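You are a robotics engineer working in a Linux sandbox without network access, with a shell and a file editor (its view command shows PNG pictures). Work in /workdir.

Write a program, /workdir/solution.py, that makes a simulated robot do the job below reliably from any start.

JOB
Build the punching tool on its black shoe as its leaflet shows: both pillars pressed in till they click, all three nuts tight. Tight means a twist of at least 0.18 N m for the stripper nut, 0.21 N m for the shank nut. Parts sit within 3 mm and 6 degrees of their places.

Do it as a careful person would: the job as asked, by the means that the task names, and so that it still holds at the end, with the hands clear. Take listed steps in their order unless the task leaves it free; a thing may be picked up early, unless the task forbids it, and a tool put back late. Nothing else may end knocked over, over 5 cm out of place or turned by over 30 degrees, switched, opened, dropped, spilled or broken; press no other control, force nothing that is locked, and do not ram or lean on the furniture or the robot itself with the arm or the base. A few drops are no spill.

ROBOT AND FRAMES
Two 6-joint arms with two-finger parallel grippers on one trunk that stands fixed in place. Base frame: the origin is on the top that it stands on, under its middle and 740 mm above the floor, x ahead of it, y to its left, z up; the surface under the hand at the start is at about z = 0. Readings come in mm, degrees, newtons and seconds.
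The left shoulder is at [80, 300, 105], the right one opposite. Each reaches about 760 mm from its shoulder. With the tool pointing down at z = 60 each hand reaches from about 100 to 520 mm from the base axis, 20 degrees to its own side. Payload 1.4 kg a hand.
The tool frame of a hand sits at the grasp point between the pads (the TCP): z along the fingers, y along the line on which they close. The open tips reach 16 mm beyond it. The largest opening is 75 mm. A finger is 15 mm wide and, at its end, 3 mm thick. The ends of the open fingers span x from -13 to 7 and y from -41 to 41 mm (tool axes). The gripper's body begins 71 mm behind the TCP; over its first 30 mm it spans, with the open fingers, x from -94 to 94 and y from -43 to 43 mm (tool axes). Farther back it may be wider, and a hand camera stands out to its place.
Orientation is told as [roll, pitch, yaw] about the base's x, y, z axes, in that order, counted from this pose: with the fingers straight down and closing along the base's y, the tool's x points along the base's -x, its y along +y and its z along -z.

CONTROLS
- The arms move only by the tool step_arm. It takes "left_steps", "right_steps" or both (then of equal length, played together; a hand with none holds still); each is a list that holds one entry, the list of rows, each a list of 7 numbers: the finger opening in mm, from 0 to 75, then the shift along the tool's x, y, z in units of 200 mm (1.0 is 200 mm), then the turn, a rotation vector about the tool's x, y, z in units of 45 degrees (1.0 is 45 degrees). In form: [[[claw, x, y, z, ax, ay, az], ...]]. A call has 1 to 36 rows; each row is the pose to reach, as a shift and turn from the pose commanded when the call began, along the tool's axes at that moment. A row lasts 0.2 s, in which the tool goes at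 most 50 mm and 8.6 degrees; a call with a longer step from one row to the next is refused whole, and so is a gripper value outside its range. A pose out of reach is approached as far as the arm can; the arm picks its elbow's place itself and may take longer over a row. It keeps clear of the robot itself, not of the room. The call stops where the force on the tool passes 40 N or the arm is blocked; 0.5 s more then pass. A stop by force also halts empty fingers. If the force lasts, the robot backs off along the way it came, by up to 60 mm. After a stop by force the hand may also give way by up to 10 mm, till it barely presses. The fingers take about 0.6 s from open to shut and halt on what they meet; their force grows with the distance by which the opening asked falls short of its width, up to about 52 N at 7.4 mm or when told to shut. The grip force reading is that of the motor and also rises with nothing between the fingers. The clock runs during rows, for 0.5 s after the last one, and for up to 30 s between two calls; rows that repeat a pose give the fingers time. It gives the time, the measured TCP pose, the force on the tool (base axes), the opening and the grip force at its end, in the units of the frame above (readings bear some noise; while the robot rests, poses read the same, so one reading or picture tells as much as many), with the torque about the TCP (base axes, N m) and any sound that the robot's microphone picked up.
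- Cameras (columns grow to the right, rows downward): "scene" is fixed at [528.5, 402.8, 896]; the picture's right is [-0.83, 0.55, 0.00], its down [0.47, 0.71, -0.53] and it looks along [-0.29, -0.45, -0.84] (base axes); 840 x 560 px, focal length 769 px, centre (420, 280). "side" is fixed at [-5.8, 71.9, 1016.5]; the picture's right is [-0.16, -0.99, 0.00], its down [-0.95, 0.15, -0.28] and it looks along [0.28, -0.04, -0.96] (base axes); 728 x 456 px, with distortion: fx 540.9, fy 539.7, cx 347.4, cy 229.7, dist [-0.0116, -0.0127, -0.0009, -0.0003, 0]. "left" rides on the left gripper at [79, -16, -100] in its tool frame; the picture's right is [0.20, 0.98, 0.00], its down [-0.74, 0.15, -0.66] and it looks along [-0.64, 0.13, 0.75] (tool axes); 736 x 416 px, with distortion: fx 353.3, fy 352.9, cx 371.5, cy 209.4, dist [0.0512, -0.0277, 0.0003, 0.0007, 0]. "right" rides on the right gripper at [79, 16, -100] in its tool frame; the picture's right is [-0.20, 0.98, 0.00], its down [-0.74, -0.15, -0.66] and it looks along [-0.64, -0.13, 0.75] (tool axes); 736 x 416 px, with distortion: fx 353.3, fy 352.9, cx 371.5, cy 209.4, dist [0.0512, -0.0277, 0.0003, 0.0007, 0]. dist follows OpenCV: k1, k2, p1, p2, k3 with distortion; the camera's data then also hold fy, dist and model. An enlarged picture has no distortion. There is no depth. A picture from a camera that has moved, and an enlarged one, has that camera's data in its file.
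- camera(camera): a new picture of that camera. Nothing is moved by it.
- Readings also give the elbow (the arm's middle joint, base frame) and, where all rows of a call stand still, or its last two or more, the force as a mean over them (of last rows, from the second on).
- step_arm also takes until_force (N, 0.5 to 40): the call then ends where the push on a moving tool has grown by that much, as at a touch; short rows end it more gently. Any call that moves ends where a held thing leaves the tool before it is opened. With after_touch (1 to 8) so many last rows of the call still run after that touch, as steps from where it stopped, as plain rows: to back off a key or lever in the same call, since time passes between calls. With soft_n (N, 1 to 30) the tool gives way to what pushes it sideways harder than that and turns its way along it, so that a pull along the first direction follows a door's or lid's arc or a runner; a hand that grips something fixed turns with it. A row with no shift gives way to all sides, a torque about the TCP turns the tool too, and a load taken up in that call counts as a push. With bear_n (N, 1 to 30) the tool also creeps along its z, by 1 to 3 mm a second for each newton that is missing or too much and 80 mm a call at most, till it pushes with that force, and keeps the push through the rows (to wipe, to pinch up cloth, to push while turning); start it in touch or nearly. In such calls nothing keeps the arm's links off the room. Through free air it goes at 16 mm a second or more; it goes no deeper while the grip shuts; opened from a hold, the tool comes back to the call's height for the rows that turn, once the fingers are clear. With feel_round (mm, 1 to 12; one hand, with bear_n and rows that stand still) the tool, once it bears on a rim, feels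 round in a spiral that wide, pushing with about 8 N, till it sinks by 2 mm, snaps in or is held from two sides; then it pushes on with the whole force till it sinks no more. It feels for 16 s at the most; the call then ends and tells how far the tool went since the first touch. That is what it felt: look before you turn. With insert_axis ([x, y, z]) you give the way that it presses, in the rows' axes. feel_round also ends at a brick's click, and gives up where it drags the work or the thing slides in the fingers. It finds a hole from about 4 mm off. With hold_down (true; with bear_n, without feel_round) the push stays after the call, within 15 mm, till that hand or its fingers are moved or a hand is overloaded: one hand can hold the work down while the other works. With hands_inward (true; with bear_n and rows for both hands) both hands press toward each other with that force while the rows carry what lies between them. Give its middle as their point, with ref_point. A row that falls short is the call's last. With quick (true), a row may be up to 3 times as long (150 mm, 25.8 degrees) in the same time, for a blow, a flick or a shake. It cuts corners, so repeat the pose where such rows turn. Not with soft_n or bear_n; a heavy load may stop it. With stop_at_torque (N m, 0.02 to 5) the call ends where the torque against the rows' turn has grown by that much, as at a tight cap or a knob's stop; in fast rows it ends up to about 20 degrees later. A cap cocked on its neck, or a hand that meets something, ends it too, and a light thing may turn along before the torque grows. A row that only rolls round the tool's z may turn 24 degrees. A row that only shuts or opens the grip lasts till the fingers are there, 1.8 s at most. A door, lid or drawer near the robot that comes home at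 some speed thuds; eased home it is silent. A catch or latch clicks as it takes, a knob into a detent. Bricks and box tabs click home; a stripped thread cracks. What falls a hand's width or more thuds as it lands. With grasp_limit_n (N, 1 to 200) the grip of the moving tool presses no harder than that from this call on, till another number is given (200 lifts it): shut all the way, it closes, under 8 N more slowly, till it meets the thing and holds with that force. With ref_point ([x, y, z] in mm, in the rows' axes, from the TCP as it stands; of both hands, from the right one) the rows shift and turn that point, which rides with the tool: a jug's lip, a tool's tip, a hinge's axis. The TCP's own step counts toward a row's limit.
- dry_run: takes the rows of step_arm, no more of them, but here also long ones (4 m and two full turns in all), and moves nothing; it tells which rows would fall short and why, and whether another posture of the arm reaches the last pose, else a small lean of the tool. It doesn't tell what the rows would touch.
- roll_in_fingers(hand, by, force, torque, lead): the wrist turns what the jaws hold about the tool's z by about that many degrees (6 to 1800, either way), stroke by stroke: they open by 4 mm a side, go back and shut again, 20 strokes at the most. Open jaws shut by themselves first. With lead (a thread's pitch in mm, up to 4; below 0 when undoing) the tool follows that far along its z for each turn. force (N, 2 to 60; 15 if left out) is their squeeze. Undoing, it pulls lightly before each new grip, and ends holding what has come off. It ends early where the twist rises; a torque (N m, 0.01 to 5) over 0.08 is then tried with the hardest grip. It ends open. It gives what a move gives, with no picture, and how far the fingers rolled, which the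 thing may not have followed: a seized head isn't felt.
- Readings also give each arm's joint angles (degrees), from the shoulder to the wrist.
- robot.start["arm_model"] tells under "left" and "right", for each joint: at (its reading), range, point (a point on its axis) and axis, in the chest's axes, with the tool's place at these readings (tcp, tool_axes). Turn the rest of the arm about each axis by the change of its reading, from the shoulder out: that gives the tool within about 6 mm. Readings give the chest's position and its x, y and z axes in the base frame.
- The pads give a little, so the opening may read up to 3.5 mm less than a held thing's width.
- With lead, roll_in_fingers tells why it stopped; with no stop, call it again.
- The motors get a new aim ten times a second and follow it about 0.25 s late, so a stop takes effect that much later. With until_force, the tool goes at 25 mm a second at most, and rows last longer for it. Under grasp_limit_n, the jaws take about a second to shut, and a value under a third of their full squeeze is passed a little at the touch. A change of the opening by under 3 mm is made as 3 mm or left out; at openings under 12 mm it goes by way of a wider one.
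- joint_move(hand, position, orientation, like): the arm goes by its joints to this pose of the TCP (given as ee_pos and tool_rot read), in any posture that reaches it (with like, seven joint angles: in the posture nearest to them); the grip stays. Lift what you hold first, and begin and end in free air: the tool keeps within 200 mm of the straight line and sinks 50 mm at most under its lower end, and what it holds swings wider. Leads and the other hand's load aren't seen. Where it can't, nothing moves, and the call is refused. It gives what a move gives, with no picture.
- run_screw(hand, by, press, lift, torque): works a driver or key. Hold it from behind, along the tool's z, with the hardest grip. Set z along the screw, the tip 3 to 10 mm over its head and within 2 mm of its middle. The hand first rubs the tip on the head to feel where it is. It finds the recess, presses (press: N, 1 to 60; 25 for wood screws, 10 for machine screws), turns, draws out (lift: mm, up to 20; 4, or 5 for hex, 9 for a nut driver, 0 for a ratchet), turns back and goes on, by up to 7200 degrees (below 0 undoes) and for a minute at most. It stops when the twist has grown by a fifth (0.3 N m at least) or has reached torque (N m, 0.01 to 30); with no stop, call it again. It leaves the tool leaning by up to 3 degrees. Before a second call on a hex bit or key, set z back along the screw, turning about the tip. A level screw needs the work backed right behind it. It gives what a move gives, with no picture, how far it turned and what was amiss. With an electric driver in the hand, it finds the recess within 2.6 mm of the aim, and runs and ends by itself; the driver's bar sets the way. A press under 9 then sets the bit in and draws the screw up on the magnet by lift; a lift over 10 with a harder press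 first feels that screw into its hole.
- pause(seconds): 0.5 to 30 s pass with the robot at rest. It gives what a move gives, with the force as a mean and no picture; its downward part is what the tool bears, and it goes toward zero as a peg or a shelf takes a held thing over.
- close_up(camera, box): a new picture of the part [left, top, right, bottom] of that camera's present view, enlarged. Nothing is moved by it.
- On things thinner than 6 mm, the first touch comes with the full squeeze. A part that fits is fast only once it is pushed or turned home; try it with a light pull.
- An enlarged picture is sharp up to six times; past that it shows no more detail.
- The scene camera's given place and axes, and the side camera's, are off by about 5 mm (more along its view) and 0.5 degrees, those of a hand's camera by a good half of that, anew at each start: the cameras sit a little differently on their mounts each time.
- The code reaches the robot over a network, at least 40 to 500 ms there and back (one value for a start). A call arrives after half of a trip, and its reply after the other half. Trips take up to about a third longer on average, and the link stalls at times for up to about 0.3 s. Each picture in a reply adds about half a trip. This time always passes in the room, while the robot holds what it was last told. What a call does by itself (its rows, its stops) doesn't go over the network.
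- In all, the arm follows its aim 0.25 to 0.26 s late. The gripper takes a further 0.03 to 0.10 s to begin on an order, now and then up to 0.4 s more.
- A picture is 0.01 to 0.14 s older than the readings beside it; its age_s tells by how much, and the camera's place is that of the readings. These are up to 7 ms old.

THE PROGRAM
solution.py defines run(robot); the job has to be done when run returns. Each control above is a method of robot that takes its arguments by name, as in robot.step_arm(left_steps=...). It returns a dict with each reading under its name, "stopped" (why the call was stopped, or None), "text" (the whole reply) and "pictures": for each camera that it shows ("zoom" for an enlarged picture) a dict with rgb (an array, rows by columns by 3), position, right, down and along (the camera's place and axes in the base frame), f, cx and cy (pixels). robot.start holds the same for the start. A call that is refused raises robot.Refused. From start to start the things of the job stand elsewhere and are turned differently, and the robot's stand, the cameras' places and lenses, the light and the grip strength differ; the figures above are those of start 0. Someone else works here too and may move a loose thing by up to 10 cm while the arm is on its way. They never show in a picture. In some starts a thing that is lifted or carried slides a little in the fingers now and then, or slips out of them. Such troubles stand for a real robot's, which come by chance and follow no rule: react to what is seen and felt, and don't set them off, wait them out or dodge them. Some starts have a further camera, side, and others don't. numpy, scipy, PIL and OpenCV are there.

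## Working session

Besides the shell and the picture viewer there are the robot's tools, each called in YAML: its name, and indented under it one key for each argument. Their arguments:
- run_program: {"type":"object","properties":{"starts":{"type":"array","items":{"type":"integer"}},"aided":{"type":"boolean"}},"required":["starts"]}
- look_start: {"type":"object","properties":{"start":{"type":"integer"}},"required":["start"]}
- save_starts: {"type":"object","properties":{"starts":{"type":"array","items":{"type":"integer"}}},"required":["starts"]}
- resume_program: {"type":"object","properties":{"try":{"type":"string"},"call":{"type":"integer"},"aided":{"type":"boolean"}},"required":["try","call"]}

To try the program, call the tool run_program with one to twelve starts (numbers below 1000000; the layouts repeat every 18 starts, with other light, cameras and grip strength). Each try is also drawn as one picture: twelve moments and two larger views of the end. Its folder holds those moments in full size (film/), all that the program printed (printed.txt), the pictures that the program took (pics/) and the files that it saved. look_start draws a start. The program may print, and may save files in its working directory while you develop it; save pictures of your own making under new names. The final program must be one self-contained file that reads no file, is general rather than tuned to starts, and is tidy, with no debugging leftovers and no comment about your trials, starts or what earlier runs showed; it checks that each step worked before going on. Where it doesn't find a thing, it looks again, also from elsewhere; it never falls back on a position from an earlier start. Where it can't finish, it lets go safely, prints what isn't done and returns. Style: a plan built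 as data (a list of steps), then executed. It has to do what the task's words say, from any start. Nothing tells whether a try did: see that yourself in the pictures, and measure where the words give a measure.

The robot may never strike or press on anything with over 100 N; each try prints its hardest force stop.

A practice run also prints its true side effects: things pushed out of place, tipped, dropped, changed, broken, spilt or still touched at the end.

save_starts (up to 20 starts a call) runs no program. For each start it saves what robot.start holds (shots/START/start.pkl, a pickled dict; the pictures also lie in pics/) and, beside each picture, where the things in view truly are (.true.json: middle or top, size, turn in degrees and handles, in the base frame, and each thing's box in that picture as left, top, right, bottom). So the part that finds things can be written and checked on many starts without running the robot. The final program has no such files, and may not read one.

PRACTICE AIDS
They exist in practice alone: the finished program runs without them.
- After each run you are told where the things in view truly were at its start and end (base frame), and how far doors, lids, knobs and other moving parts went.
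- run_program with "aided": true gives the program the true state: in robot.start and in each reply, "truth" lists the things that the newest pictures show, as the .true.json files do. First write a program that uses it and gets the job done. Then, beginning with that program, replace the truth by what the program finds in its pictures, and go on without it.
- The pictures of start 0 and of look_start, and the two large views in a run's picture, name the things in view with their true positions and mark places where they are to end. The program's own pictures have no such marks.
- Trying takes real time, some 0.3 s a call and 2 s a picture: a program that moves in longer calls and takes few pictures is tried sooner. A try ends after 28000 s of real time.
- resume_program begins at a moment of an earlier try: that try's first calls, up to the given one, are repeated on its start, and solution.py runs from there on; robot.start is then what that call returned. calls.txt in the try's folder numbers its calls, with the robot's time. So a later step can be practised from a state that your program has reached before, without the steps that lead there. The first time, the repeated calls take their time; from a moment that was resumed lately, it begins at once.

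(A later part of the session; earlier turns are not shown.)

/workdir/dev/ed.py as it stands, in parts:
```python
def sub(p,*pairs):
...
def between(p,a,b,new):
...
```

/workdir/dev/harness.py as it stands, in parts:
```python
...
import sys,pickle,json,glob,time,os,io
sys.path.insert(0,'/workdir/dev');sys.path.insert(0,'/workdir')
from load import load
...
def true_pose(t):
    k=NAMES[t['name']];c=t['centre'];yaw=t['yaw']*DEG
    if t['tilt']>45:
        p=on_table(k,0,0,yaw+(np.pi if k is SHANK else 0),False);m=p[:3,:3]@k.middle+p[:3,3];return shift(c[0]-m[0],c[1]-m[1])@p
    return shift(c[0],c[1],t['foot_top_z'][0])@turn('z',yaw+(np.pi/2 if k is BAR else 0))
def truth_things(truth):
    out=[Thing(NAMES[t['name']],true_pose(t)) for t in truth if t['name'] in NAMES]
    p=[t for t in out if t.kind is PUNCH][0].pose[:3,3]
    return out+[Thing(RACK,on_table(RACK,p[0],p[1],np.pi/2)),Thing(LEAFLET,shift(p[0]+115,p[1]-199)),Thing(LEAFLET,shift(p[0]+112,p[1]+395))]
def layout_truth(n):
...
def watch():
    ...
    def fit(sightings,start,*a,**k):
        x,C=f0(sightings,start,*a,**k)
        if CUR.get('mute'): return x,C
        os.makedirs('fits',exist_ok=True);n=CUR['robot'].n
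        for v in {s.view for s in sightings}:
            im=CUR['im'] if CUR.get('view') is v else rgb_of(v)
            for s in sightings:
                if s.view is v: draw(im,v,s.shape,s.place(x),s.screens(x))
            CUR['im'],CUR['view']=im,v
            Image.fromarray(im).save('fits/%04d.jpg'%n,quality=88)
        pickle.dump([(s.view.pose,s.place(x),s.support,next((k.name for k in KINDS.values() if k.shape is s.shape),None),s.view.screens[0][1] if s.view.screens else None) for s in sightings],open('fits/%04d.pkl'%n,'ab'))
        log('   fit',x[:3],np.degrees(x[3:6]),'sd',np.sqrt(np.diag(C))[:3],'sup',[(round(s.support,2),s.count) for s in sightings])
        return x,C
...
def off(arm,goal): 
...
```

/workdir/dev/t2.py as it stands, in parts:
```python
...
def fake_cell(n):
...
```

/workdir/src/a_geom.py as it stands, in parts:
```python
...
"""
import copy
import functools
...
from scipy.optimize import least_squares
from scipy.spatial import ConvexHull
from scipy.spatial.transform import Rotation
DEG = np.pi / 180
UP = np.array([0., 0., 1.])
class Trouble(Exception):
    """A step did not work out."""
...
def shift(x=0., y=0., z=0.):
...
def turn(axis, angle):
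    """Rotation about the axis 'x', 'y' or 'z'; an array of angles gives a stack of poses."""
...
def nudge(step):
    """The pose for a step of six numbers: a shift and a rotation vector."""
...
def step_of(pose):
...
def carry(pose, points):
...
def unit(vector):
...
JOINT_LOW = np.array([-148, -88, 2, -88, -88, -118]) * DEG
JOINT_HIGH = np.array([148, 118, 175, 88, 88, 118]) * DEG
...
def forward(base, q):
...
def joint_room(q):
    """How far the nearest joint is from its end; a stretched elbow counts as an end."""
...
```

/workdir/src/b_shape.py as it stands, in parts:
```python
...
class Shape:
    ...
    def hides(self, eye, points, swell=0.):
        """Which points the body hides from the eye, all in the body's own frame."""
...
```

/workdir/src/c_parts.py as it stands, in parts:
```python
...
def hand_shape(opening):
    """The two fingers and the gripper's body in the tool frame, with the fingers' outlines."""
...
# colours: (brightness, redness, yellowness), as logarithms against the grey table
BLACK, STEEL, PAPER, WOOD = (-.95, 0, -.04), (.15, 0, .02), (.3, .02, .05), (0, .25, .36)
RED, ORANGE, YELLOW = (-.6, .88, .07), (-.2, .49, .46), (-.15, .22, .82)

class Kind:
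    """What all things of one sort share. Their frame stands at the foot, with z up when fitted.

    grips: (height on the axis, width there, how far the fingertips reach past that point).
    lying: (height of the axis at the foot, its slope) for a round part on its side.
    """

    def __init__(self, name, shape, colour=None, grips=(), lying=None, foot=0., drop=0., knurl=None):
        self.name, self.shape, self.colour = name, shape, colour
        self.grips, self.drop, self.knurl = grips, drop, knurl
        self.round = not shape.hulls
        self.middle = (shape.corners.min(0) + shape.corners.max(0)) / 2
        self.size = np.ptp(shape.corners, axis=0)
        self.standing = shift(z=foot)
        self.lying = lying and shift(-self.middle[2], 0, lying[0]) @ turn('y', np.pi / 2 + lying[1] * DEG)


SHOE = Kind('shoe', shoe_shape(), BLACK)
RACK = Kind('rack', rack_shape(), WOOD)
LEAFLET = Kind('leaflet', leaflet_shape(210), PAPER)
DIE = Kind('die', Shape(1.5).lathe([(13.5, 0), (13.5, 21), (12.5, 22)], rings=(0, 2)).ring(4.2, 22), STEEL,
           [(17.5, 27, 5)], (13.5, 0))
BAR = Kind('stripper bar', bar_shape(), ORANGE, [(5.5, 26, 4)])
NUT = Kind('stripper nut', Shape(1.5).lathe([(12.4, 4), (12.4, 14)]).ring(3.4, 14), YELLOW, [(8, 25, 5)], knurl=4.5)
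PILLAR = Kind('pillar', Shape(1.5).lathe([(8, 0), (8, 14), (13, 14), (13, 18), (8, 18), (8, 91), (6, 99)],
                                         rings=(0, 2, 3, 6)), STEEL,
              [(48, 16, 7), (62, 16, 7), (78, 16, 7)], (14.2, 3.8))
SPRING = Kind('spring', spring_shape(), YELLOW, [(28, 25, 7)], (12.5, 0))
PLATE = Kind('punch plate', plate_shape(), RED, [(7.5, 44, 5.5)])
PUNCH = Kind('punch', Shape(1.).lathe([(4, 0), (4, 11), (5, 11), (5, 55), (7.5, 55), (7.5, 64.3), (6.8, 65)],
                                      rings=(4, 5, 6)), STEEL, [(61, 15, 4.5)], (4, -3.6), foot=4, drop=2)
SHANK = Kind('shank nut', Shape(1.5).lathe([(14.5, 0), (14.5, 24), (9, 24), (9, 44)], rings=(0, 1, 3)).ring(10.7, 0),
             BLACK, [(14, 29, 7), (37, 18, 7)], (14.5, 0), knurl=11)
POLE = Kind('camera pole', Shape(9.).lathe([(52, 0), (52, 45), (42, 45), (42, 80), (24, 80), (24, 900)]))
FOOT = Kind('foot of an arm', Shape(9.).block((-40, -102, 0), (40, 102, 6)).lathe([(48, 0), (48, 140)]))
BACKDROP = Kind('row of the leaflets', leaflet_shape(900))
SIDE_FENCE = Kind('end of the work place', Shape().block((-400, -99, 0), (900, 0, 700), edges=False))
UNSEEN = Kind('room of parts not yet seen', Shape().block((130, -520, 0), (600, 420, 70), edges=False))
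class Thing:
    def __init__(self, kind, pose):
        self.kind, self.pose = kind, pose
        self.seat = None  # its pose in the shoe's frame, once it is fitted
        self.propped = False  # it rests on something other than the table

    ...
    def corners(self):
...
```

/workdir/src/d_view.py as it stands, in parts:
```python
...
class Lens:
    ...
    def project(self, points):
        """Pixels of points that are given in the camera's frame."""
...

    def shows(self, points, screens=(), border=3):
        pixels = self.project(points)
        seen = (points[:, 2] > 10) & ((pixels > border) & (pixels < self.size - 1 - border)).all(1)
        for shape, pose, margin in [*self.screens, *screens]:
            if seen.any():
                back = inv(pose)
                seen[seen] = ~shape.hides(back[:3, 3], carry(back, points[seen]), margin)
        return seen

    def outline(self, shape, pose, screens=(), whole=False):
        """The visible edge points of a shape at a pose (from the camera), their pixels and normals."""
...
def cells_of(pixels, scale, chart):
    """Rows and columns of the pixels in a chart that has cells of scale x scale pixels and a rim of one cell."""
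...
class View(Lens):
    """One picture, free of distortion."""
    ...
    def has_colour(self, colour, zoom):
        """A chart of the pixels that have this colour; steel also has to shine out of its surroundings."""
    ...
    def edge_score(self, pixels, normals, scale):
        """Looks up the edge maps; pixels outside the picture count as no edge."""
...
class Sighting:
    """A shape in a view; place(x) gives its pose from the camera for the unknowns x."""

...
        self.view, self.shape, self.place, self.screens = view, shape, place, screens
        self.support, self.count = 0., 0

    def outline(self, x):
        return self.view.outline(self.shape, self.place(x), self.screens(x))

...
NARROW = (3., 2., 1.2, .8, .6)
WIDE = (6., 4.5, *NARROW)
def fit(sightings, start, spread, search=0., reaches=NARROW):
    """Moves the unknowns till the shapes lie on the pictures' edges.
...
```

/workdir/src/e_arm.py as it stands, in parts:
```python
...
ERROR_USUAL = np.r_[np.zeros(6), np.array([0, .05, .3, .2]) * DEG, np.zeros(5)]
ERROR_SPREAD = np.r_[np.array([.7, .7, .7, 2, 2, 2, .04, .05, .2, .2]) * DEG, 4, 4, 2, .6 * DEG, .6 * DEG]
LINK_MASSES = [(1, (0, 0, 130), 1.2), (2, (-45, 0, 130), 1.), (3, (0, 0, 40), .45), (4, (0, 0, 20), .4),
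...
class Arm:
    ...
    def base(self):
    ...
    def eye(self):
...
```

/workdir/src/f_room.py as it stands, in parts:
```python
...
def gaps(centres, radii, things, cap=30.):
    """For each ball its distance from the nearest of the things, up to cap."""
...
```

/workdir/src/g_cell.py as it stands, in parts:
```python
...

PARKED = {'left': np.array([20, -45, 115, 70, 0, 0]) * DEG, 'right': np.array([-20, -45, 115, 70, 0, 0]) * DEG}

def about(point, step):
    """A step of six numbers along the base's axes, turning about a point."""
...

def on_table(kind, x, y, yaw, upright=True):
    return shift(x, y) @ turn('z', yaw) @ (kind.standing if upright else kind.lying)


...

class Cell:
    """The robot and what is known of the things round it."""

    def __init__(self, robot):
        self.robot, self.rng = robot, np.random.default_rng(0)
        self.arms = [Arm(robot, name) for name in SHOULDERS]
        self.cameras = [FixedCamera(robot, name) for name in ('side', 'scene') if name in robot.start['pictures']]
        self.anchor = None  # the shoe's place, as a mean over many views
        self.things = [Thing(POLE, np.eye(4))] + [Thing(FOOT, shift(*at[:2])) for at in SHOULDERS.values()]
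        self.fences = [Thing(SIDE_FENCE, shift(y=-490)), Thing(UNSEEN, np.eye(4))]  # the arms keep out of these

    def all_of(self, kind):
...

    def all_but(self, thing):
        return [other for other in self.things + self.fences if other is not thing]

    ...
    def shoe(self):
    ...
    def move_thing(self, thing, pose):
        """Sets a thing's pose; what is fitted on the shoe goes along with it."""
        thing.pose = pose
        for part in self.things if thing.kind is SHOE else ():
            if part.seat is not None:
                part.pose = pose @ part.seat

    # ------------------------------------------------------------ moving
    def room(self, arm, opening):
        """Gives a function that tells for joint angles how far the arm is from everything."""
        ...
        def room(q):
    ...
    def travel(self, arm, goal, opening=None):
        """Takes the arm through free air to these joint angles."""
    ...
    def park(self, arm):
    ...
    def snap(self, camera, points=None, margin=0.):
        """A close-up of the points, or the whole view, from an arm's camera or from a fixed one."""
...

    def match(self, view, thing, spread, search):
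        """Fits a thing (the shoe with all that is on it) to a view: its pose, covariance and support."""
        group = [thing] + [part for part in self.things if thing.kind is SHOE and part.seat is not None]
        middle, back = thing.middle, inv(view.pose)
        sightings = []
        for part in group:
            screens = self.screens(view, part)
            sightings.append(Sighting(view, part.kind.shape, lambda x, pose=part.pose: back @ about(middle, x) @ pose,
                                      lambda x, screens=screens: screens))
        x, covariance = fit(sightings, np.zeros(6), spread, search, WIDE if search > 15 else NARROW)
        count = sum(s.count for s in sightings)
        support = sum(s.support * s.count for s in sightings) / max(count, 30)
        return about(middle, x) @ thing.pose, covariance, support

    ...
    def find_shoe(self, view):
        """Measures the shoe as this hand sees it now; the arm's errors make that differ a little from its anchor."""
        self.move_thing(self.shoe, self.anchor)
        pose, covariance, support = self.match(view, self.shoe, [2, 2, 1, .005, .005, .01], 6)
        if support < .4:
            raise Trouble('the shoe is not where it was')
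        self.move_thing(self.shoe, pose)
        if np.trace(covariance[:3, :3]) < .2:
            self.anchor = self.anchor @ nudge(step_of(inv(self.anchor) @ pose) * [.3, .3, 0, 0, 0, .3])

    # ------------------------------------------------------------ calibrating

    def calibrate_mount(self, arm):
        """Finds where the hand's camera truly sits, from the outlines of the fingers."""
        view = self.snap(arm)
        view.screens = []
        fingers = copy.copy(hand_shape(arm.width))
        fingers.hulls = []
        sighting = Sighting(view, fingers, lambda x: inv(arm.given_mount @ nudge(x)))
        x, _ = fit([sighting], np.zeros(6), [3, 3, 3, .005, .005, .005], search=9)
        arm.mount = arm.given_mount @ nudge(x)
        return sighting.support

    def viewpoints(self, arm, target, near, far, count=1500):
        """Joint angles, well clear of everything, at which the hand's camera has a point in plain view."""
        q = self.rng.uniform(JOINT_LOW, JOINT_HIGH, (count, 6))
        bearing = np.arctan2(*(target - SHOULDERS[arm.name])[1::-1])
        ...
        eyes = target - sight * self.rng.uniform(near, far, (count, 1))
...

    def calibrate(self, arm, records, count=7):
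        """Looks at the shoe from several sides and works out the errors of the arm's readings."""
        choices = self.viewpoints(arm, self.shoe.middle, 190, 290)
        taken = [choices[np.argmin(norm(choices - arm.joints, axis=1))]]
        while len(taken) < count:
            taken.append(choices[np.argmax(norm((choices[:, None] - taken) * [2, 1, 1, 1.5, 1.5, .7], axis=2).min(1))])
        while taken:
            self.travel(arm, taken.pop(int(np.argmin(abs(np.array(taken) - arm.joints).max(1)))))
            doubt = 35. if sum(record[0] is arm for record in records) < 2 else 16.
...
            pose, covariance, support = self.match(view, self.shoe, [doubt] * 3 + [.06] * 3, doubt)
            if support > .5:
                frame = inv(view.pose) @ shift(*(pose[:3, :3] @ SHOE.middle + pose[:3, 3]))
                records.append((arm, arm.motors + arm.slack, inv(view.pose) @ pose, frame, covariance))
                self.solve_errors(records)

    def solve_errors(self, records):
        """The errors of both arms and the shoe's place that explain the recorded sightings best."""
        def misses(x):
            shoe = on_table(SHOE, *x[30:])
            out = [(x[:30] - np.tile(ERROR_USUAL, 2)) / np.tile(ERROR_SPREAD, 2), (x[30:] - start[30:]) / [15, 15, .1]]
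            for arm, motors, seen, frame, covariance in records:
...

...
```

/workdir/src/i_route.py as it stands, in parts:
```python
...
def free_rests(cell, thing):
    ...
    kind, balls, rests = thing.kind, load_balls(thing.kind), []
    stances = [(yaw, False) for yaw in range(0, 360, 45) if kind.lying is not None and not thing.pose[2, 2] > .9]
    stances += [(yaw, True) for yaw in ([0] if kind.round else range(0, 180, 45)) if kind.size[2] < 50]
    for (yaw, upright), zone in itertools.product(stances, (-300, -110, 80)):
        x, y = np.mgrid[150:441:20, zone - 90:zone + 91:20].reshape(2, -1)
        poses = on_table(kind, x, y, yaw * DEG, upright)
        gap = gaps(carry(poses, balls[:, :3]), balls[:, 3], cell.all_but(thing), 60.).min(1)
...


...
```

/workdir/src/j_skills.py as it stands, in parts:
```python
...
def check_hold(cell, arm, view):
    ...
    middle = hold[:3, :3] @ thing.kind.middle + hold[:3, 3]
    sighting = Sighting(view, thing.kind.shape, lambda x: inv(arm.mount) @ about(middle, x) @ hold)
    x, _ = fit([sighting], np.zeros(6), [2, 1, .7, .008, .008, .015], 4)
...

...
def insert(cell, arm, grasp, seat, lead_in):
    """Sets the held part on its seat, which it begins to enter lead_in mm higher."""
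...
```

View /workdir/pics/m.png

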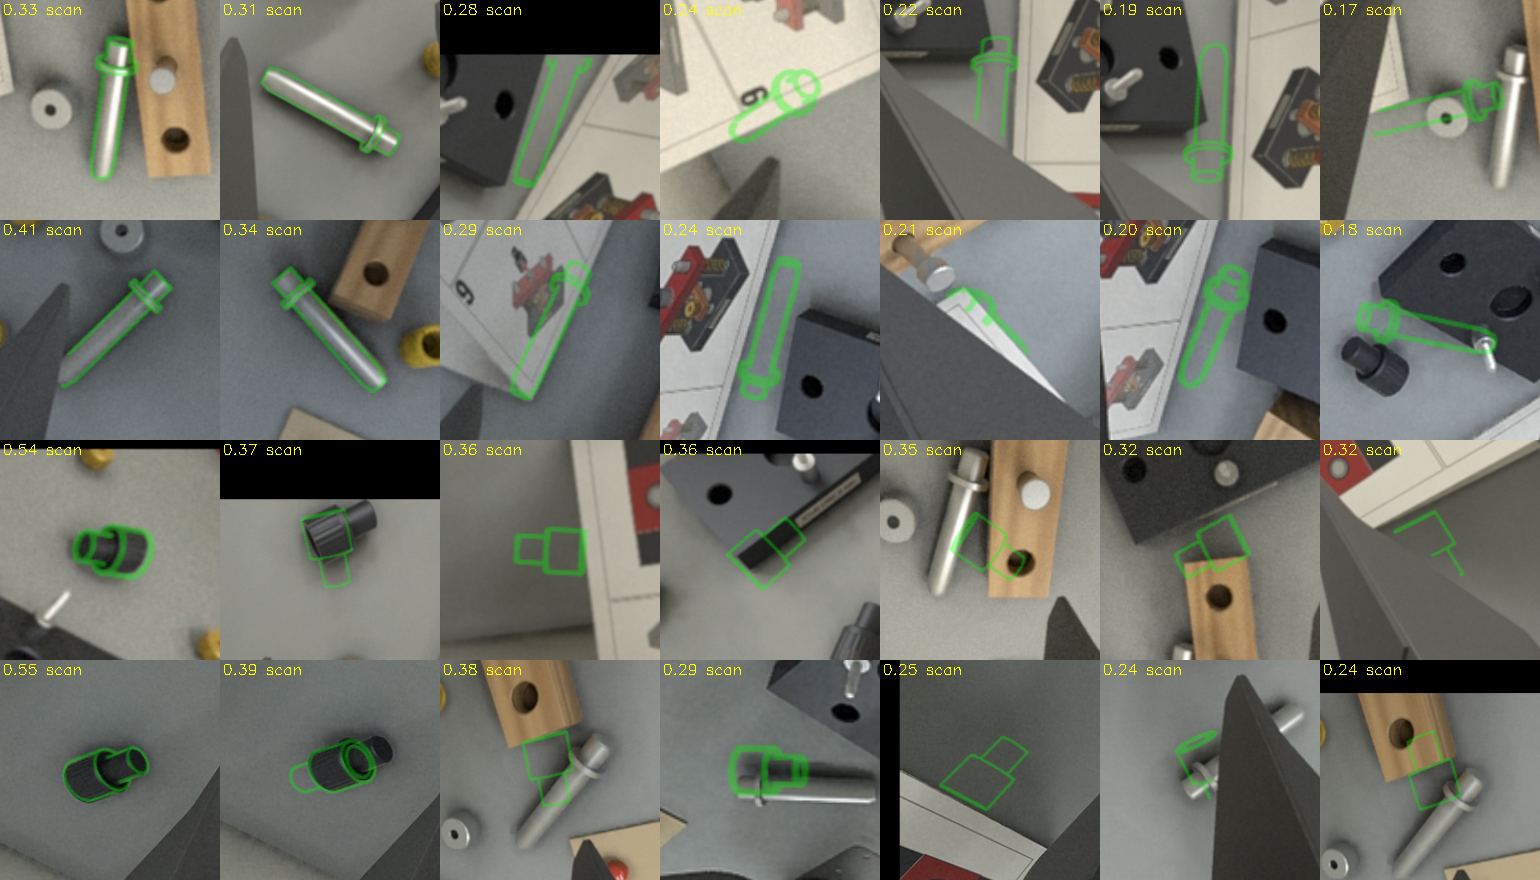

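```bash
cd /workdir && python - <<'E'
import sys;sys.path.insert(0,'dev')
from ed import *
between('src/c_parts.py','class Kind:','SHOE = Kind','''class Kind:
    """What all things of one sort share. Their frame stands at the foot, with z up when fitted.

    grips: (height on the axis, width there, how far the fingertips reach past that point).
    lying: (height of the axis at the foot, its slope) for a round part on its side.
    """

    def __init__(self, name, shape, colour=None, grips=(), lying=None, foot=0., drop=0., knurl=None):
        self.name, self.shape, self.colour = name, shape, colour
        self.grips, self.drop, self.knurl = grips, drop, knurl
        self.round = not shape.hulls
        self.middle = (shape.corners.min(0) + shape.corners.max(0)) / 2
        self.size = np.ptp(shape.corners, axis=0)
        self.standing = shift(z=foot)
        self.lying = lying and shift(-self.middle[2], 0, lying[0]) @ turn('y', np.pi / 2 + lying[1] * DEG)
        self.stances = [self.standing] + ([self.lying] if lying else [])  # how it can rest on the table


''')
sub('src/c_parts.py','''        self.propped = False''','''        self.fast = False  # it has clicked in or is screwed tight
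        self.propped = False''','(.3, .02, .05)','(.8, .02, .05)')
between('src/g_cell.py','def on_table(','class Cell','''def on_table(stance, x, y, yaw):
    return shift(x, y) @ turn('z', yaw) @ stance


def levelled(thing):
    """The pose nearest to the thing's own in which it rests on the table."""
    if thing.propped:
        return thing.pose
    stance = min(thing.kind.stances, key=lambda stance: abs(stance[2, 2] - thing.pose[2, 2]))
    heading = thing.pose[:3, 0 if abs(stance[2, 2]) > .9 else 2]
    pose = on_table(stance, 0, 0, np.arctan2(heading[1], heading[0]))
    return shift(*(thing.middle - Thing(thing.kind, pose).middle)[:2]) @ pose


def other_ways(thing):
    """Poses that a part on its side may be mistaken in: end for end, or with one end propped up."""
    pose = levelled(Thing(thing.kind, thing.pose))
    middle, across = Thing(thing.kind, pose).middle, np.cross(pose[:3, 2], UP)
    ends = [about(middle, [0, 0, 0, 0, 0, yaw]) @ pose for yaw in (0, np.pi)]
    rise = .1 * thing.kind.size[2]
    return ends, [about(middle, [0, 0, rise, *(across * slope)]) @ end for end in ends for slope in (-.2, .2)]


''')
between('src/g_cell.py','    def match(','    # ------------------------------------------------------------ calibrating','''    def match(self, views, thing, spread, search, pose=None):
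        """Fits a thing (the shoe with all that is on it) to the views: its pose, covariance and support."""
        pose = thing.pose if pose is None else pose
        middle, sightings = Thing(thing.kind, pose).middle, []
        group = [(thing, pose)] + [(part, pose @ part.seat) for part in self.fitted() if thing.kind is SHOE]
        for view, (part, at) in itertools.product(views, group):
            sightings.append(Sighting(view, part.kind.shape, self.screens(view, part),
                                      lambda x, at=at, back=inv(view.pose): back @ about(middle, x) @ at))
        reaches = NARROW if max(search, spread[2]) < 7 else WIDE if search else (16., 12., 9., *WIDE)
        x, covariance = fit(sightings, np.zeros(6), spread, search, reaches)
        support = sum(s.support * s.count for s in sightings) / max(sum(s.count for s in sightings), 30)
        return about(middle, x) @ pose, covariance, support

    def look_at(self, arm, thing, doubt):
        """Measures anew where a thing rests, which is known within doubt mm. Tells whether it is there."""
        view = self.snap(arm, thing.corners, doubt + 4)
        level, raised = ([levelled(thing)], []) if thing.upright else other_ways(thing)
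        if thing.propped:
            level, raised = level * (not thing.upright), [thing.pose]
        yaw, fits = doubt / 100 + .02, []
        for propped, poses, spread in ((False, level, [doubt, doubt, .6, .012, .012, yaw]),
                                       (True, raised, [doubt, doubt, 4, .08, .08, yaw])):
            for pose in poses:
                pose, _, support = self.match([view], thing, spread, doubt, pose)
                lifted = pose[2, 3] - levelled(Thing(thing.kind, pose))[2, 3] > 4 or thing.upright
                fits.append((support - .1 * propped, propped and (lifted or abs(pose[2, 2]) > .17), pose))
        support, propped, pose = max(fits, key=lambda fit: fit[0])
        if support > SEEN:
            thing.propped = propped
            self.move_thing(thing, pose)
        return support > SEEN

    def find_shoe(self, view):
        """Measures the shoe as this hand sees it now; the arm's errors make that differ a little from its anchor."""
        self.move_thing(self.shoe, self.anchor)
        pose, covariance, support = self.match([view], self.shoe, [2, 2, 1, .005, .005, .01], 6)
        if support < SEEN:
            self.shoe_in_doubt = True
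            raise Trouble('the shoe is not where it was')
        self.move_thing(self.shoe, pose)
        if np.trace(covariance[:3, :3]) < .2:
            self.anchor = self.anchor @ nudge(step_of(inv(self.anchor) @ pose) * [.3, .3, 0, 0, 0, .3])

    def lookouts(self, arm, suits):
        """Joint angles, well clear of everything, at which the pose of the hand's camera suits."""
        q = self.rng.uniform(JOINT_LOW + 7 * DEG, JOINT_HIGH - 7 * DEG, (60000, 6)) * [.4, 1, 1, 1, .7, 1]
        q[:, 0] += -25 * DEG if arm.name == 'left' else 25 * DEG
        tools = forward(arm.base, q)
        keep = (tools[:, 2, 3] > 100) & (tools[:, 2, 2] < -.2) & (joint_room(q) > 6 * DEG)
        q = q[keep][suits(tools[keep] @ arm.mount)][:500]
        return q[self.room(arm, arm.width)(q) > 22] if len(q) else q

    def viewpoints(self, arm, thing, near, far):
        """Joint angles at which the hand's camera has a thing in plain view, from near to far mm away."""
        def suits(cameras):
            sight = thing.middle - cameras[:, :3, 3]
            ahead = np.einsum('nij,ni->nj', cameras[:, :3, :3], unit(sight))
            return ((near < norm(sight, axis=1)) & (norm(sight, axis=1) < far) & (unit(sight)[:, 2] < -.6)
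                    & (ahead[:, 2] > .85) & (abs(ahead[:, 1] + .27) < .12))
        return self.lookouts(arm, suits)

''')
between('src/g_cell.py','    def viewpoints(self, arm, target','    def solve_errors','''    def calibrate(self, arm, records, count=7):
        """Looks at the shoe from several sides and works out the errors of the arm's readings."""
        choices = self.viewpoints(arm, self.shoe, 190, 310)
        choices = choices[np.argsort(forward(arm.base, choices)[:, 2, 2])[:max(2 * count, len(choices) * 2 // 3)]]
        taken = [choices[np.argmin(norm(choices - arm.joints, axis=1))]]
        while len(taken) < count:
            taken.append(choices[np.argmax(norm((choices[:, None] - taken) * [2, 1, 1, 1.5, 1.5, .7], axis=2).min(1))])
        known = len(records)
        while taken:
            self.travel(arm, taken.pop(int(np.argmin(abs(np.array(taken) - arm.joints).max(1)))))
            doubt = 40. if len(records) - known < 2 else 18.
            view = self.snap(arm, self.shoe.corners, doubt)
            pose, covariance, support = self.match([view], self.shoe, [doubt] * 3 + [.06] * 3, doubt)
            if support > .5:
                frame = inv(view.pose) @ shift(*Thing(SHOE, pose).middle)
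                records.append((arm, arm.motors + arm.slack, inv(view.pose) @ pose, frame, covariance))
                self.solve_errors(records)
        if len(records) - known < count - 2:
            raise Trouble(f'the {arm.name} hand does not see the shoe')

''')
sub('src/g_cell.py','on_table(SHOE, *x[30:])','on_table(SHOE.standing, *x[30:])','''        self.move_thing(self.shoe, self.anchor)
        return misses(x)
''','''        self.move_thing(self.shoe, self.anchor)
        for foot, arm in zip(self.all_of(FOOT), self.arms):
            foot.pose = shift(*arm.base[:2, 3])
        return misses(x)
''','''PARKED = {''','''SEEN = .42  # the share of a thing's edges that a picture has to bear out
PARKED = {''','''        for part in self.things if thing.kind is SHOE else ():
            if part.seat is not None:
                part.pose = pose @ part.seat
''','''        for part in self.fitted() if thing.kind is SHOE else ():
            part.pose = pose @ part.seat
''','''    def all_but(''','''    def fitted(self):
        return [thing for thing in self.things if thing.seat is not None]

    def all_but(''','''        self.fences = [Thing(SIDE_FENCE, shift(y=-490)), Thing(UNSEEN, np.eye(4))]  # the arms keep out of these
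''','''        self.shoe_in_doubt = False
        self.fences = {SIDE_FENCE: shift(y=-490), BACKDROP: shift(x=400), UNSEEN: np.eye(4)}  # the arms keep out
''','''return [other for other in self.things + self.fences if other is not thing]''',
'''return [other for other in self.things if other is not thing] + [Thing(*fence) for fence in self.fences.items()]''')
sub('src/d_view.py','def __init__(self, view, shape, place, screens=lambda x: ()):','def __init__(self, view, shape, screens, place):','self.screens(x))','self.screens)')
sub('src/g_cell.py','Sighting(view, fingers, lambda','Sighting(view, fingers, (), lambda')
sub('src/j_skills.py','Sighting(view, thing.kind.shape, lambda','Sighting(view, thing.kind.shape, (), lambda')
sub('dev/harness.py','s.screens(x)','s.screens','on_table(k,0,0,yaw+(np.pi if k is SHANK else 0),False)','on_table(k.lying,0,0,yaw+(np.pi if k is SHANK else 0))','on_table(RACK,p','on_table(RACK.standing,p')
sub('src/e_arm.py','np.array([.7, .7, .7, 2, 2, 2, .04, .05, .2, .2]) * DEG, 4, 4, 2,','np.array([.5, .7, .7, 2, 2, 2, .04, .05, .2, .2]) * DEG, 7, 7, 2,')
E
cat > src/gs_survey.py <<'E'


# ---------------------------------------------------------------- finding the things

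ZONE = (-50, 560, -530, 330)  # where parts may lie: from x, to x, from y, to y
STOCK = {PLATE: 1, RACK: 1, PUNCH: 1, BAR: 1, NUT: 2, SPRING: 2, SHANK: 1, PILLAR: 2, DIE: 1}  # plainest first


def zone_grid(pitch):
    x, y = np.mgrid[ZONE[0]:ZONE[1]:pitch, ZONE[2]:ZONE[3]:pitch].reshape(2, -1)
    return np.c_[x, y, 0 * x]


def plain_view(cell, arm, q, spots):
    """Which spots the hand's camera sees from near enough and from well above, at these joint angles."""
    camera = forward(arm.base, q) @ arm.mount
    screens = [(thing.kind.shape, inv(camera) @ thing.pose, 10.) for thing in cell.things if thing.kind.size[2] > 90]
    sight = camera[:3, 3] - spots
    near = (norm(sight, axis=1) < 500) & (unit(sight)[:, 2] > .6)
    screens.append((hand_shape(round(arm.width)), inv(arm.mount), 6.))
    near[near] = arm.lens.shows(carry(inv(camera), spots[near]), screens, border=45)
    return near


def scan(cell, middle=(0, 0), reach=np.inf):
    """Views from a tour on which the hands' cameras get to see the table round a middle."""
    spots, views = zone_grid(28.) + 10 * UP, []
    spots = spots[(norm(spots[:, :2] - middle, axis=1) < reach) & (gaps(spots, 0., cell.things) > 0)]
    for arm in cell.arms:
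        own = spots[(spots[:, 1] > -30) == (arm.name == 'left')]

        def suits(cameras):
            eyes, sights = cameras[:, :3, 3], cameras[:, :3, :3] @ unit(np.array([0, -.25, 1]))
            aims = eyes - sights * eyes[:, 2:] / sights[:, 2:].clip(None, -.1)
            return (eyes[:, 2] > 220) & (eyes[:, 2] < 420) & (sights[:, 2] < -.75) & (KDTree(own).query(aims)[0] < 60)

        if len(own) > 2:
            cell.park(cell.other(arm))
            stops = cell.lookouts(arm, suits)
            seen = np.array([plain_view(cell, arm, q, own) for q in stops]).reshape(len(stops), len(own))
            while seen.sum(1).max(initial=0) > 2:
                best = np.argmax(seen.sum(1) / (3 + abs(stops - arm.joints).max(1)))
                with contextlib.suppress(NoWay):
                    cell.travel(arm, stops[best])
                    views.append(cell.snap(arm))
                    seen &= ~seen[best]
                seen[best] = False
    return views


def open_table(view, things):
    """A chart, in cells of 5 pixels, of where the view shows the table free of the robot and these things."""
    rows, columns = np.mgrid[2:view.size[1]:5, 2:view.size[0]:5]
    rays = np.c_[(np.c_[columns.ravel(), rows.ravel()] - view.centre) / view.f, np.ones(rows.size)]
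    points = rays * ((2 - view.pose[2, 3]) / np.minimum(rays @ view.pose[2, :3], -.2))[:, None]
    screens = [(thing.kind.shape, inv(view.pose) @ thing.pose, 2.) for thing in things]
    return np.pad(view.shows(points, screens, 0).reshape(rows.shape), 1)


def guesses(view, kind, stance, known):
    """(score, pose) for places, clear of the known things, at which the view may show a thing of this kind."""
    back, grain = inv(view.pose), max(2., norm(kind.size) / 60)
    places, middle = zone_grid(1.25 * grain), Thing(kind, stance).middle
    ahead = carry(back, places + middle)
    keep = view.shows(ahead, border=0, whole=True) & (ahead[:, 2] < grain * view.f)
    if not keep.any():
        return []
    zoom = view.f / np.median(ahead[keep, 2])
    scale, coloured = max(1, round(grain * zoom)), view.has_colour(kind.colour, zoom)
    share = cv2.blur(coloured, (1 + int(kind.size.min() * zoom),) * 2)
    keep &= share[cells_of(view.project(ahead), 1, share)] > .25
    if not keep.any():
        return []
    free = open_table(view, known)
    places = places[keep & free[cells_of(view.project(ahead), 5, free)]]
    sweep = (-.3, .3) if kind is LEAFLET else (0, 2 * np.pi if stance is kind.lying else 1e-3 if kind.round else np.pi)
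    tiles, found = places // (60 * grain), []
    for tile, yaw in itertools.product(np.unique(tiles, axis=0), np.arange(*sweep, 4 * grain / kind.size.max())):
        group = places[(tiles == tile).all(1)]
        centre = group.mean(0)
        _, points, normals = view.outline(kind.shape, back @ on_table(stance, *centre[:2], yaw), whole=True)
        thin = 1 + len(points) // 70
        pixels = view.project(points[::thin] + ((group - centre) @ back[:3, :3].T)[:, None])
        shown = free[cells_of(pixels, 5, free)]
        inner = coloured[cells_of(.6 * pixels + .4 * pixels.mean(1, keepdims=True), 1, coloured)]
        edges = view.edge_score(pixels, normals[::thin], scale)
        score = (edges * shown).sum(1) * (inner * shown).sum(1) / (.25 + .75 * shown).sum(1) ** 2
        found.append((score.max(), on_table(stance, *group[score.argmax(), :2], yaw)))
    return found


def best_guess(views, kind, known, refused=()):
    """The thing of this kind that the views most likely show, apart from the known and the refused ones."""
    found = [guess for view in views for stance in kind.stances for guess in guesses(view, kind, stance, known)]
    for score, pose in sorted(found, key=lambda guess: -guess[0]):
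        thing = Thing(kind, pose)
        core = carry(pose, (kind.shape.corners + 2 * kind.middle) / 3)
        if score > .15 and gaps(core, 0., known).min() > 0 and not any(
                other.kind is kind and norm(other.middle - thing.middle) < 12 for other in refused):
            return thing


def inspect(cell, thing, tries=2):
    """Takes a close look at a thing, if need be again from another side. Tells whether it is truly there."""
    for arm in sorted(cell.arms, key=lambda arm: norm(thing.middle - arm.base[:3, 3])):
        cell.park(cell.other(arm))
        stops = cell.viewpoints(arm, thing, 150, 330)
        eyes = (forward(arm.base, stops) @ arm.mount)[:, :3, 3]
        points = carry(thing.pose, (thing.kind.shape.corners + thing.kind.middle) / 2)
        cost = abs(stops - arm.joints).max(1, initial=0) + norm(eyes - thing.middle, axis=1) / 80
        for other in cell.things:
            if other is not thing and norm(other.middle - thing.middle) < 200:
                own = carry(inv(other.pose), points)
                cost += [4 * other.kind.shape.hides(eye, own).mean() for eye in carry(inv(other.pose), eyes)]
        while tries and np.isfinite(cost).any():
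            best = np.argmin(cost)
            with contextlib.suppress(NoWay):
                cell.travel(arm, stops[best])
                if cell.look_at(arm, thing, 16):
                    return True
                tries -= 1
            cost[norm(eyes - eyes[best], axis=1) < 90] = np.inf
        if not tries:
            break
    return False


def missing(cell):
    return [kind for kind, count in STOCK.items() for _ in range(count - len(cell.all_of(kind)))]


def pick_out(cell, views):
    """Guesses where the missing things are in the views, and keeps those that a close look bears out."""
    refused = []
    for _ in range(3):
        new = []
        for kind in missing(cell):
            racks = cell.all_of(RACK) if kind is PUNCH and not any(other.kind is PUNCH for other in refused) else []
            thing = Thing(PUNCH, racks[0].pose @ PUNCH.standing) if racks else best_guess(views, kind, cell.things, refused)
            if thing:
                new.append(thing)
                cell.things.append(thing)
        for thing in sorted(new, key=lambda thing: thing.middle[1]):
            if not inspect(cell, thing):
                cell.things.remove(thing)
                refused.append(thing)


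def find_parts(cell):
    """Looks for whatever is missing: near where it was last seen, then all over the table."""
    for attempt in range(3):
        if missing(cell):
            cell.fences[UNSEEN] = np.eye(4)
            near = cell.last_seen is not None and not attempt
            views = scan(cell, cell.last_seen[:2], 150) if near else scan(cell)
            if cell.last_seen is None:
                place_fixtures(cell, views)
            pick_out(cell, views)
    cell.fences.pop(UNSEEN, None)
    if missing(cell):
        raise Trouble(f'the {missing(cell)[0].name} is not found')
    cell.fences[SIDE_FENCE] = shift(y=min(cell.fences[SIDE_FENCE][1, 3], *(t.middle[1] - 150 for t in cell.things)))


def place_fixtures(cell, views):
    """Measures the leaflet and the camera pole as the hands see them."""
    for thing in cell.all_of(LEAFLET) + cell.all_of(POLE):
        thing.pose = cell.match(views, thing, [12, 12, 7, 1e-3, 1e-3, .02], 0)[0]
        thing.pose = levelled(thing)
        if thing.kind is LEAFLET:
            cell.fences[BACKDROP] = thing.pose


def find_landmark(cell, kind, known):
    """Looks for a large thing with the fixed cameras, and else with the hands'."""
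    for look in (lambda: [cell.snap(camera) for camera in cell.cameras], lambda: scan(cell)):
        thing = best_guess(look(), kind, known)
        if thing:
            return thing
    raise Trouble(f'the {kind.name} is not found')


def get_bearings(cell):
    """Finds the leaflet and the shoe, and learns on the shoe by how much the arms' readings are off."""
    cell.things = [thing for thing in cell.things if thing.kind in (POLE, FOOT)]
    for arm in cell.arms:
        cell.calibrate_mount(arm)
        cell.park(arm)
    for kind in (LEAFLET, SHOE):
        cell.things.append(find_landmark(cell, kind, cell.things))
    cell.fences[BACKDROP] = shift(x=-10) @ cell.all_of(LEAFLET)[0].pose
    records = []
    for arm in cell.arms:
        cell.calibrate(arm, records)
        cell.park(arm)
E
python - <<'E'
import sys;sys.path.insert(0,'/workdir/dev')
from ed import *
sub('src/a_geom.py','import copy','import contextlib\nimport copy','import ConvexHull','import ConvexHull, KDTree')
sub('src/d_view.py','def shows(self, points, screens=(), border=3):','def shows(self, points, screens=(), border=3, whole=False):','in [*self.screens, *screens]:','in () if whole else [*self.screens, *screens]:')
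sub('src/g_cell.py','''        self.shoe_in_doubt = False
''','''        self.shoe_in_doubt = False
        self.last_seen = None  # where the part that has gone missing was
''')
sub('src/i_route.py','''    stances = [(yaw, False) for yaw in range(0, 360, 45) if kind.lying is not None and not thing.pose[2, 2] > .9]
    stances += [(yaw, True) for yaw''','''    stances = [(yaw, kind.lying) for yaw in range(0, 360, 45) if kind.lying is not None and not thing.upright]
    stances += [(yaw, kind.standing) for yaw''','for (yaw, upright), zone','for (yaw, stance), zone','on_table(kind, x, y, yaw * DEG, upright)','on_table(stance, x, y, yaw * DEG)')
E
cd dev; cat > t8.py <<'E'
from t2 import *
for n in range(18):
    c=fake_cell(n);T=truth_things(layout_truth(n));o=[]
    for cams in(['scene'],['side']):
        views=[View(c.robot.start['pictures'][k]) for k in cams]
        for v in views:v.screens=[s for a in c.arms for s in a.screens(v.pose)]
        known=list(c.things)
        for kind in(LEAFLET,SHOE):
            t0=time.time();F=sorted([g for v in views for g in guesses(v,kind,kind.standing,known)],key=lambda g:-g[0])
            if not F:o.append('none');continue
            t=Thing(kind,F[0][1]);tr=[x for x in T if x.kind is kind][0];known.append(t)
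            far=[s for s,p in F if norm(p[:2,3]-t.pose[:2,3])>60]
            o.append('%s %.2f/%.2f d%s'%(kind.name,F[0][0],far[0] if far else 0,(t.middle-tr.middle)[:2].astype(int)))
    print(n,' | '.join(o))
E
OMP_NUM_THREADS=1 python t8.py
```

```text
0 leaflet 0.26/0.21 d[  1 -39] | shoe 0.41/0.12 d[ -9 -13] | leaflet 0.28/0.15 d[12  4] | shoe 0.52/0.14 d[2 1]
1 leaflet 0.03/0.02 d[-154  390] | shoe 0.45/0.25 d[-8 11] | leaflet 0.28/0.16 d[1 4] | shoe 0.19/0.18 d[247 233]
2 leaflet 0.26/0.12 d[-21  71] | shoe 0.46/0.17 d[-3  4] | leaflet 0.32/0.13 d[-10  60] | shoe 0.52/0.17 d[0 0]
3 leaflet 0.29/0.20 d[-15  32] | shoe 0.48/0.18 d[-7  7] | leaflet 0.31/0.16 d[-4 21] | shoe 0.40/0.19 d[ 0 -3]
4 leaflet 0.05/0.02 d[-189  498] | shoe 0.48/0.17 d[0 8] | leaflet 0.29/0.13 d[-21 -31] | shoe 0.59/0.18 d[0 4]
5 leaflet 0.15/0.13 d[-10   4] | shoe 0.47/0.20 d[-7  1] | leaflet 0.21/0.10 d[1 4] | shoe 0.48/0.21 d[ 0 -2]
6 leaflet 0.03/0.01 d[ 68 239] | shoe 0.48/0.25 d[13 -7] | leaflet 0.33/0.19 d[ 6 -3] | shoe 0.55/0.17 d[1 0]
7 leaflet 0.17/0.16 d[ 1 82] | shoe 0.48/0.22 d[11  0] | leaflet 0.31/0.13 d[ 1 93] | shoe 0.59/0.13 d[4 0]
8 leaflet 0.26/0.19 d[ 11 -20] | shoe 0.50/0.11 d[ 4 -2] | leaflet 0.25/0.12 d[0 7] | shoe 0.44/0.16 d[ 0 -2]
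9 leaflet 0.04/0.03 d[-352  362] | shoe 0.36/0.23 d[5 5] | leaflet 0.24/0.16 d[17  7] | shoe 0.43/0.12 d[ 2 -2]
10 leaflet 0.15/0.07 d[12 60] | shoe 0.36/0.19 d[ 1 -3] | leaflet 0.24/0.16 d[ 0 65] | shoe 0.53/0.15 d[-1  0]
11 leaflet 0.23/0.21 d[-21 -97] | shoe 0.55/0.10 d[0 0] | leaflet 0.05/0.04 d[-288  449] | shoe 0.41/0.21 d[-7 11]
12 leaflet 0.23/0.19 d[-28 -28] | shoe 0.46/0.18 d[-8  7] | leaflet 0.37/0.22 d[-37 -22] | shoe 0.33/0.12 d[-8  0]
13 leaflet 0.19/0.11 d[-10   5] | shoe 0.43/0.18 d[-3  8] | leaflet 0.28/0.14 d[-10  -6] | shoe 0.43/0.17 d[-3  4]
14 leaflet 0.25/0.14 d[ 1 -6] | shoe 0.12/0.11 d[  5 -86] | leaflet 0.25/0.10 d[23  4] | shoe 0.46/0.16 d[-1  5]
15 leaflet 0.25/0.23 d[-21   4] | shoe 0.51/0.12 d[-10   5] | leaflet 0.07/0.04 d[-498  304] | shoe 0.09/0.09 d[  70 -300]
16 leaflet 0.28/0.18 d[-15  -6] | shoe 0.44/0.20 d[ -7 -10] | leaflet 0.29/0.21 d[-4  7] | shoe 0.43/0.17 d[0 0]
17 leaflet 0.22/0.10 d[ 12 -50] | shoe 0.51/0.16 d[ 6 -5] | leaflet 0.36/0.15 d[  1 -50] | shoe 0.38/0.14 d[-5 -2]
```

```bash
cd /workdir/dev; sed -i 's/(.8, .02, .05)/(.45, .02, .05)/' ../src/c_parts.py; OMP_NUM_THREADS=1 python t8.py | sed -E 's/\| shoe[^|]*//g'; cd ..; python mont.py 3 560 0.9 $(for n in 1 4 6 9 10 5; do echo shots/$n/pics/000_scene.png; done)
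```

```text
0 leaflet 0.27/0.27 d[-10 -39] | leaflet 0.30/0.24 d[12  4] 
1 leaflet 0.31/0.21 d[-21  41] | leaflet 0.36/0.25 d[1 4] 
2 leaflet 0.28/0.18 d[-21  71] | leaflet 0.41/0.17 d[-10  60] 
3 leaflet 0.32/0.23 d[-15  32] | leaflet 0.36/0.21 d[-4 21] 
4 leaflet 0.22/0.21 d[-32 160] | leaflet 0.38/0.18 d[-21 -31] 
5 leaflet 0.23/0.18 d[ 0 -3] | leaflet 0.32/0.18 d[1 4] 
6 leaflet 0.27/0.19 d[ 28 -28] | leaflet 0.36/0.25 d[ 6 -3] 
7 leaflet 0.28/0.19 d[ 1 82] | leaflet 0.31/0.18 d[ 1 82] 
8 leaflet 0.31/0.23 d[ 11 -20] | leaflet 0.42/0.18 d[ 0 -3] 
9 leaflet 0.27/0.20 d[ 39 -14] | leaflet 0.30/0.19 d[17  7] 
10 leaflet 0.29/0.23 d[12 60] | leaflet 0.27/0.24 d[ 0 79] 
11 leaflet 0.32/0.25 d[-21 -97] | leaflet 0.20/0.16 d[-32  58] 
12 leaflet 0.28/0.23 d[-28 -28] | leaflet 0.43/0.29 d[-37 -22] 
13 leaflet 0.22/0.17 d[-10   5] | leaflet 0.36/0.20 d[-10  -3] 
14 leaflet 0.28/0.19 d[ 1 -6] | leaflet 0.31/0.24 d[23  7] 
15 leaflet 0.28/0.26 d[-10 -17] | leaflet 0.11/0.09 d[-547 -360] 
16 leaflet 0.27/0.21 d[-15  -6] | leaflet 0.36/0.25 d[6 4] 
17 leaflet 0.26/0.13 d[ 12 -50] | leaflet 0.40/0.19 d[  1 -50] 
```

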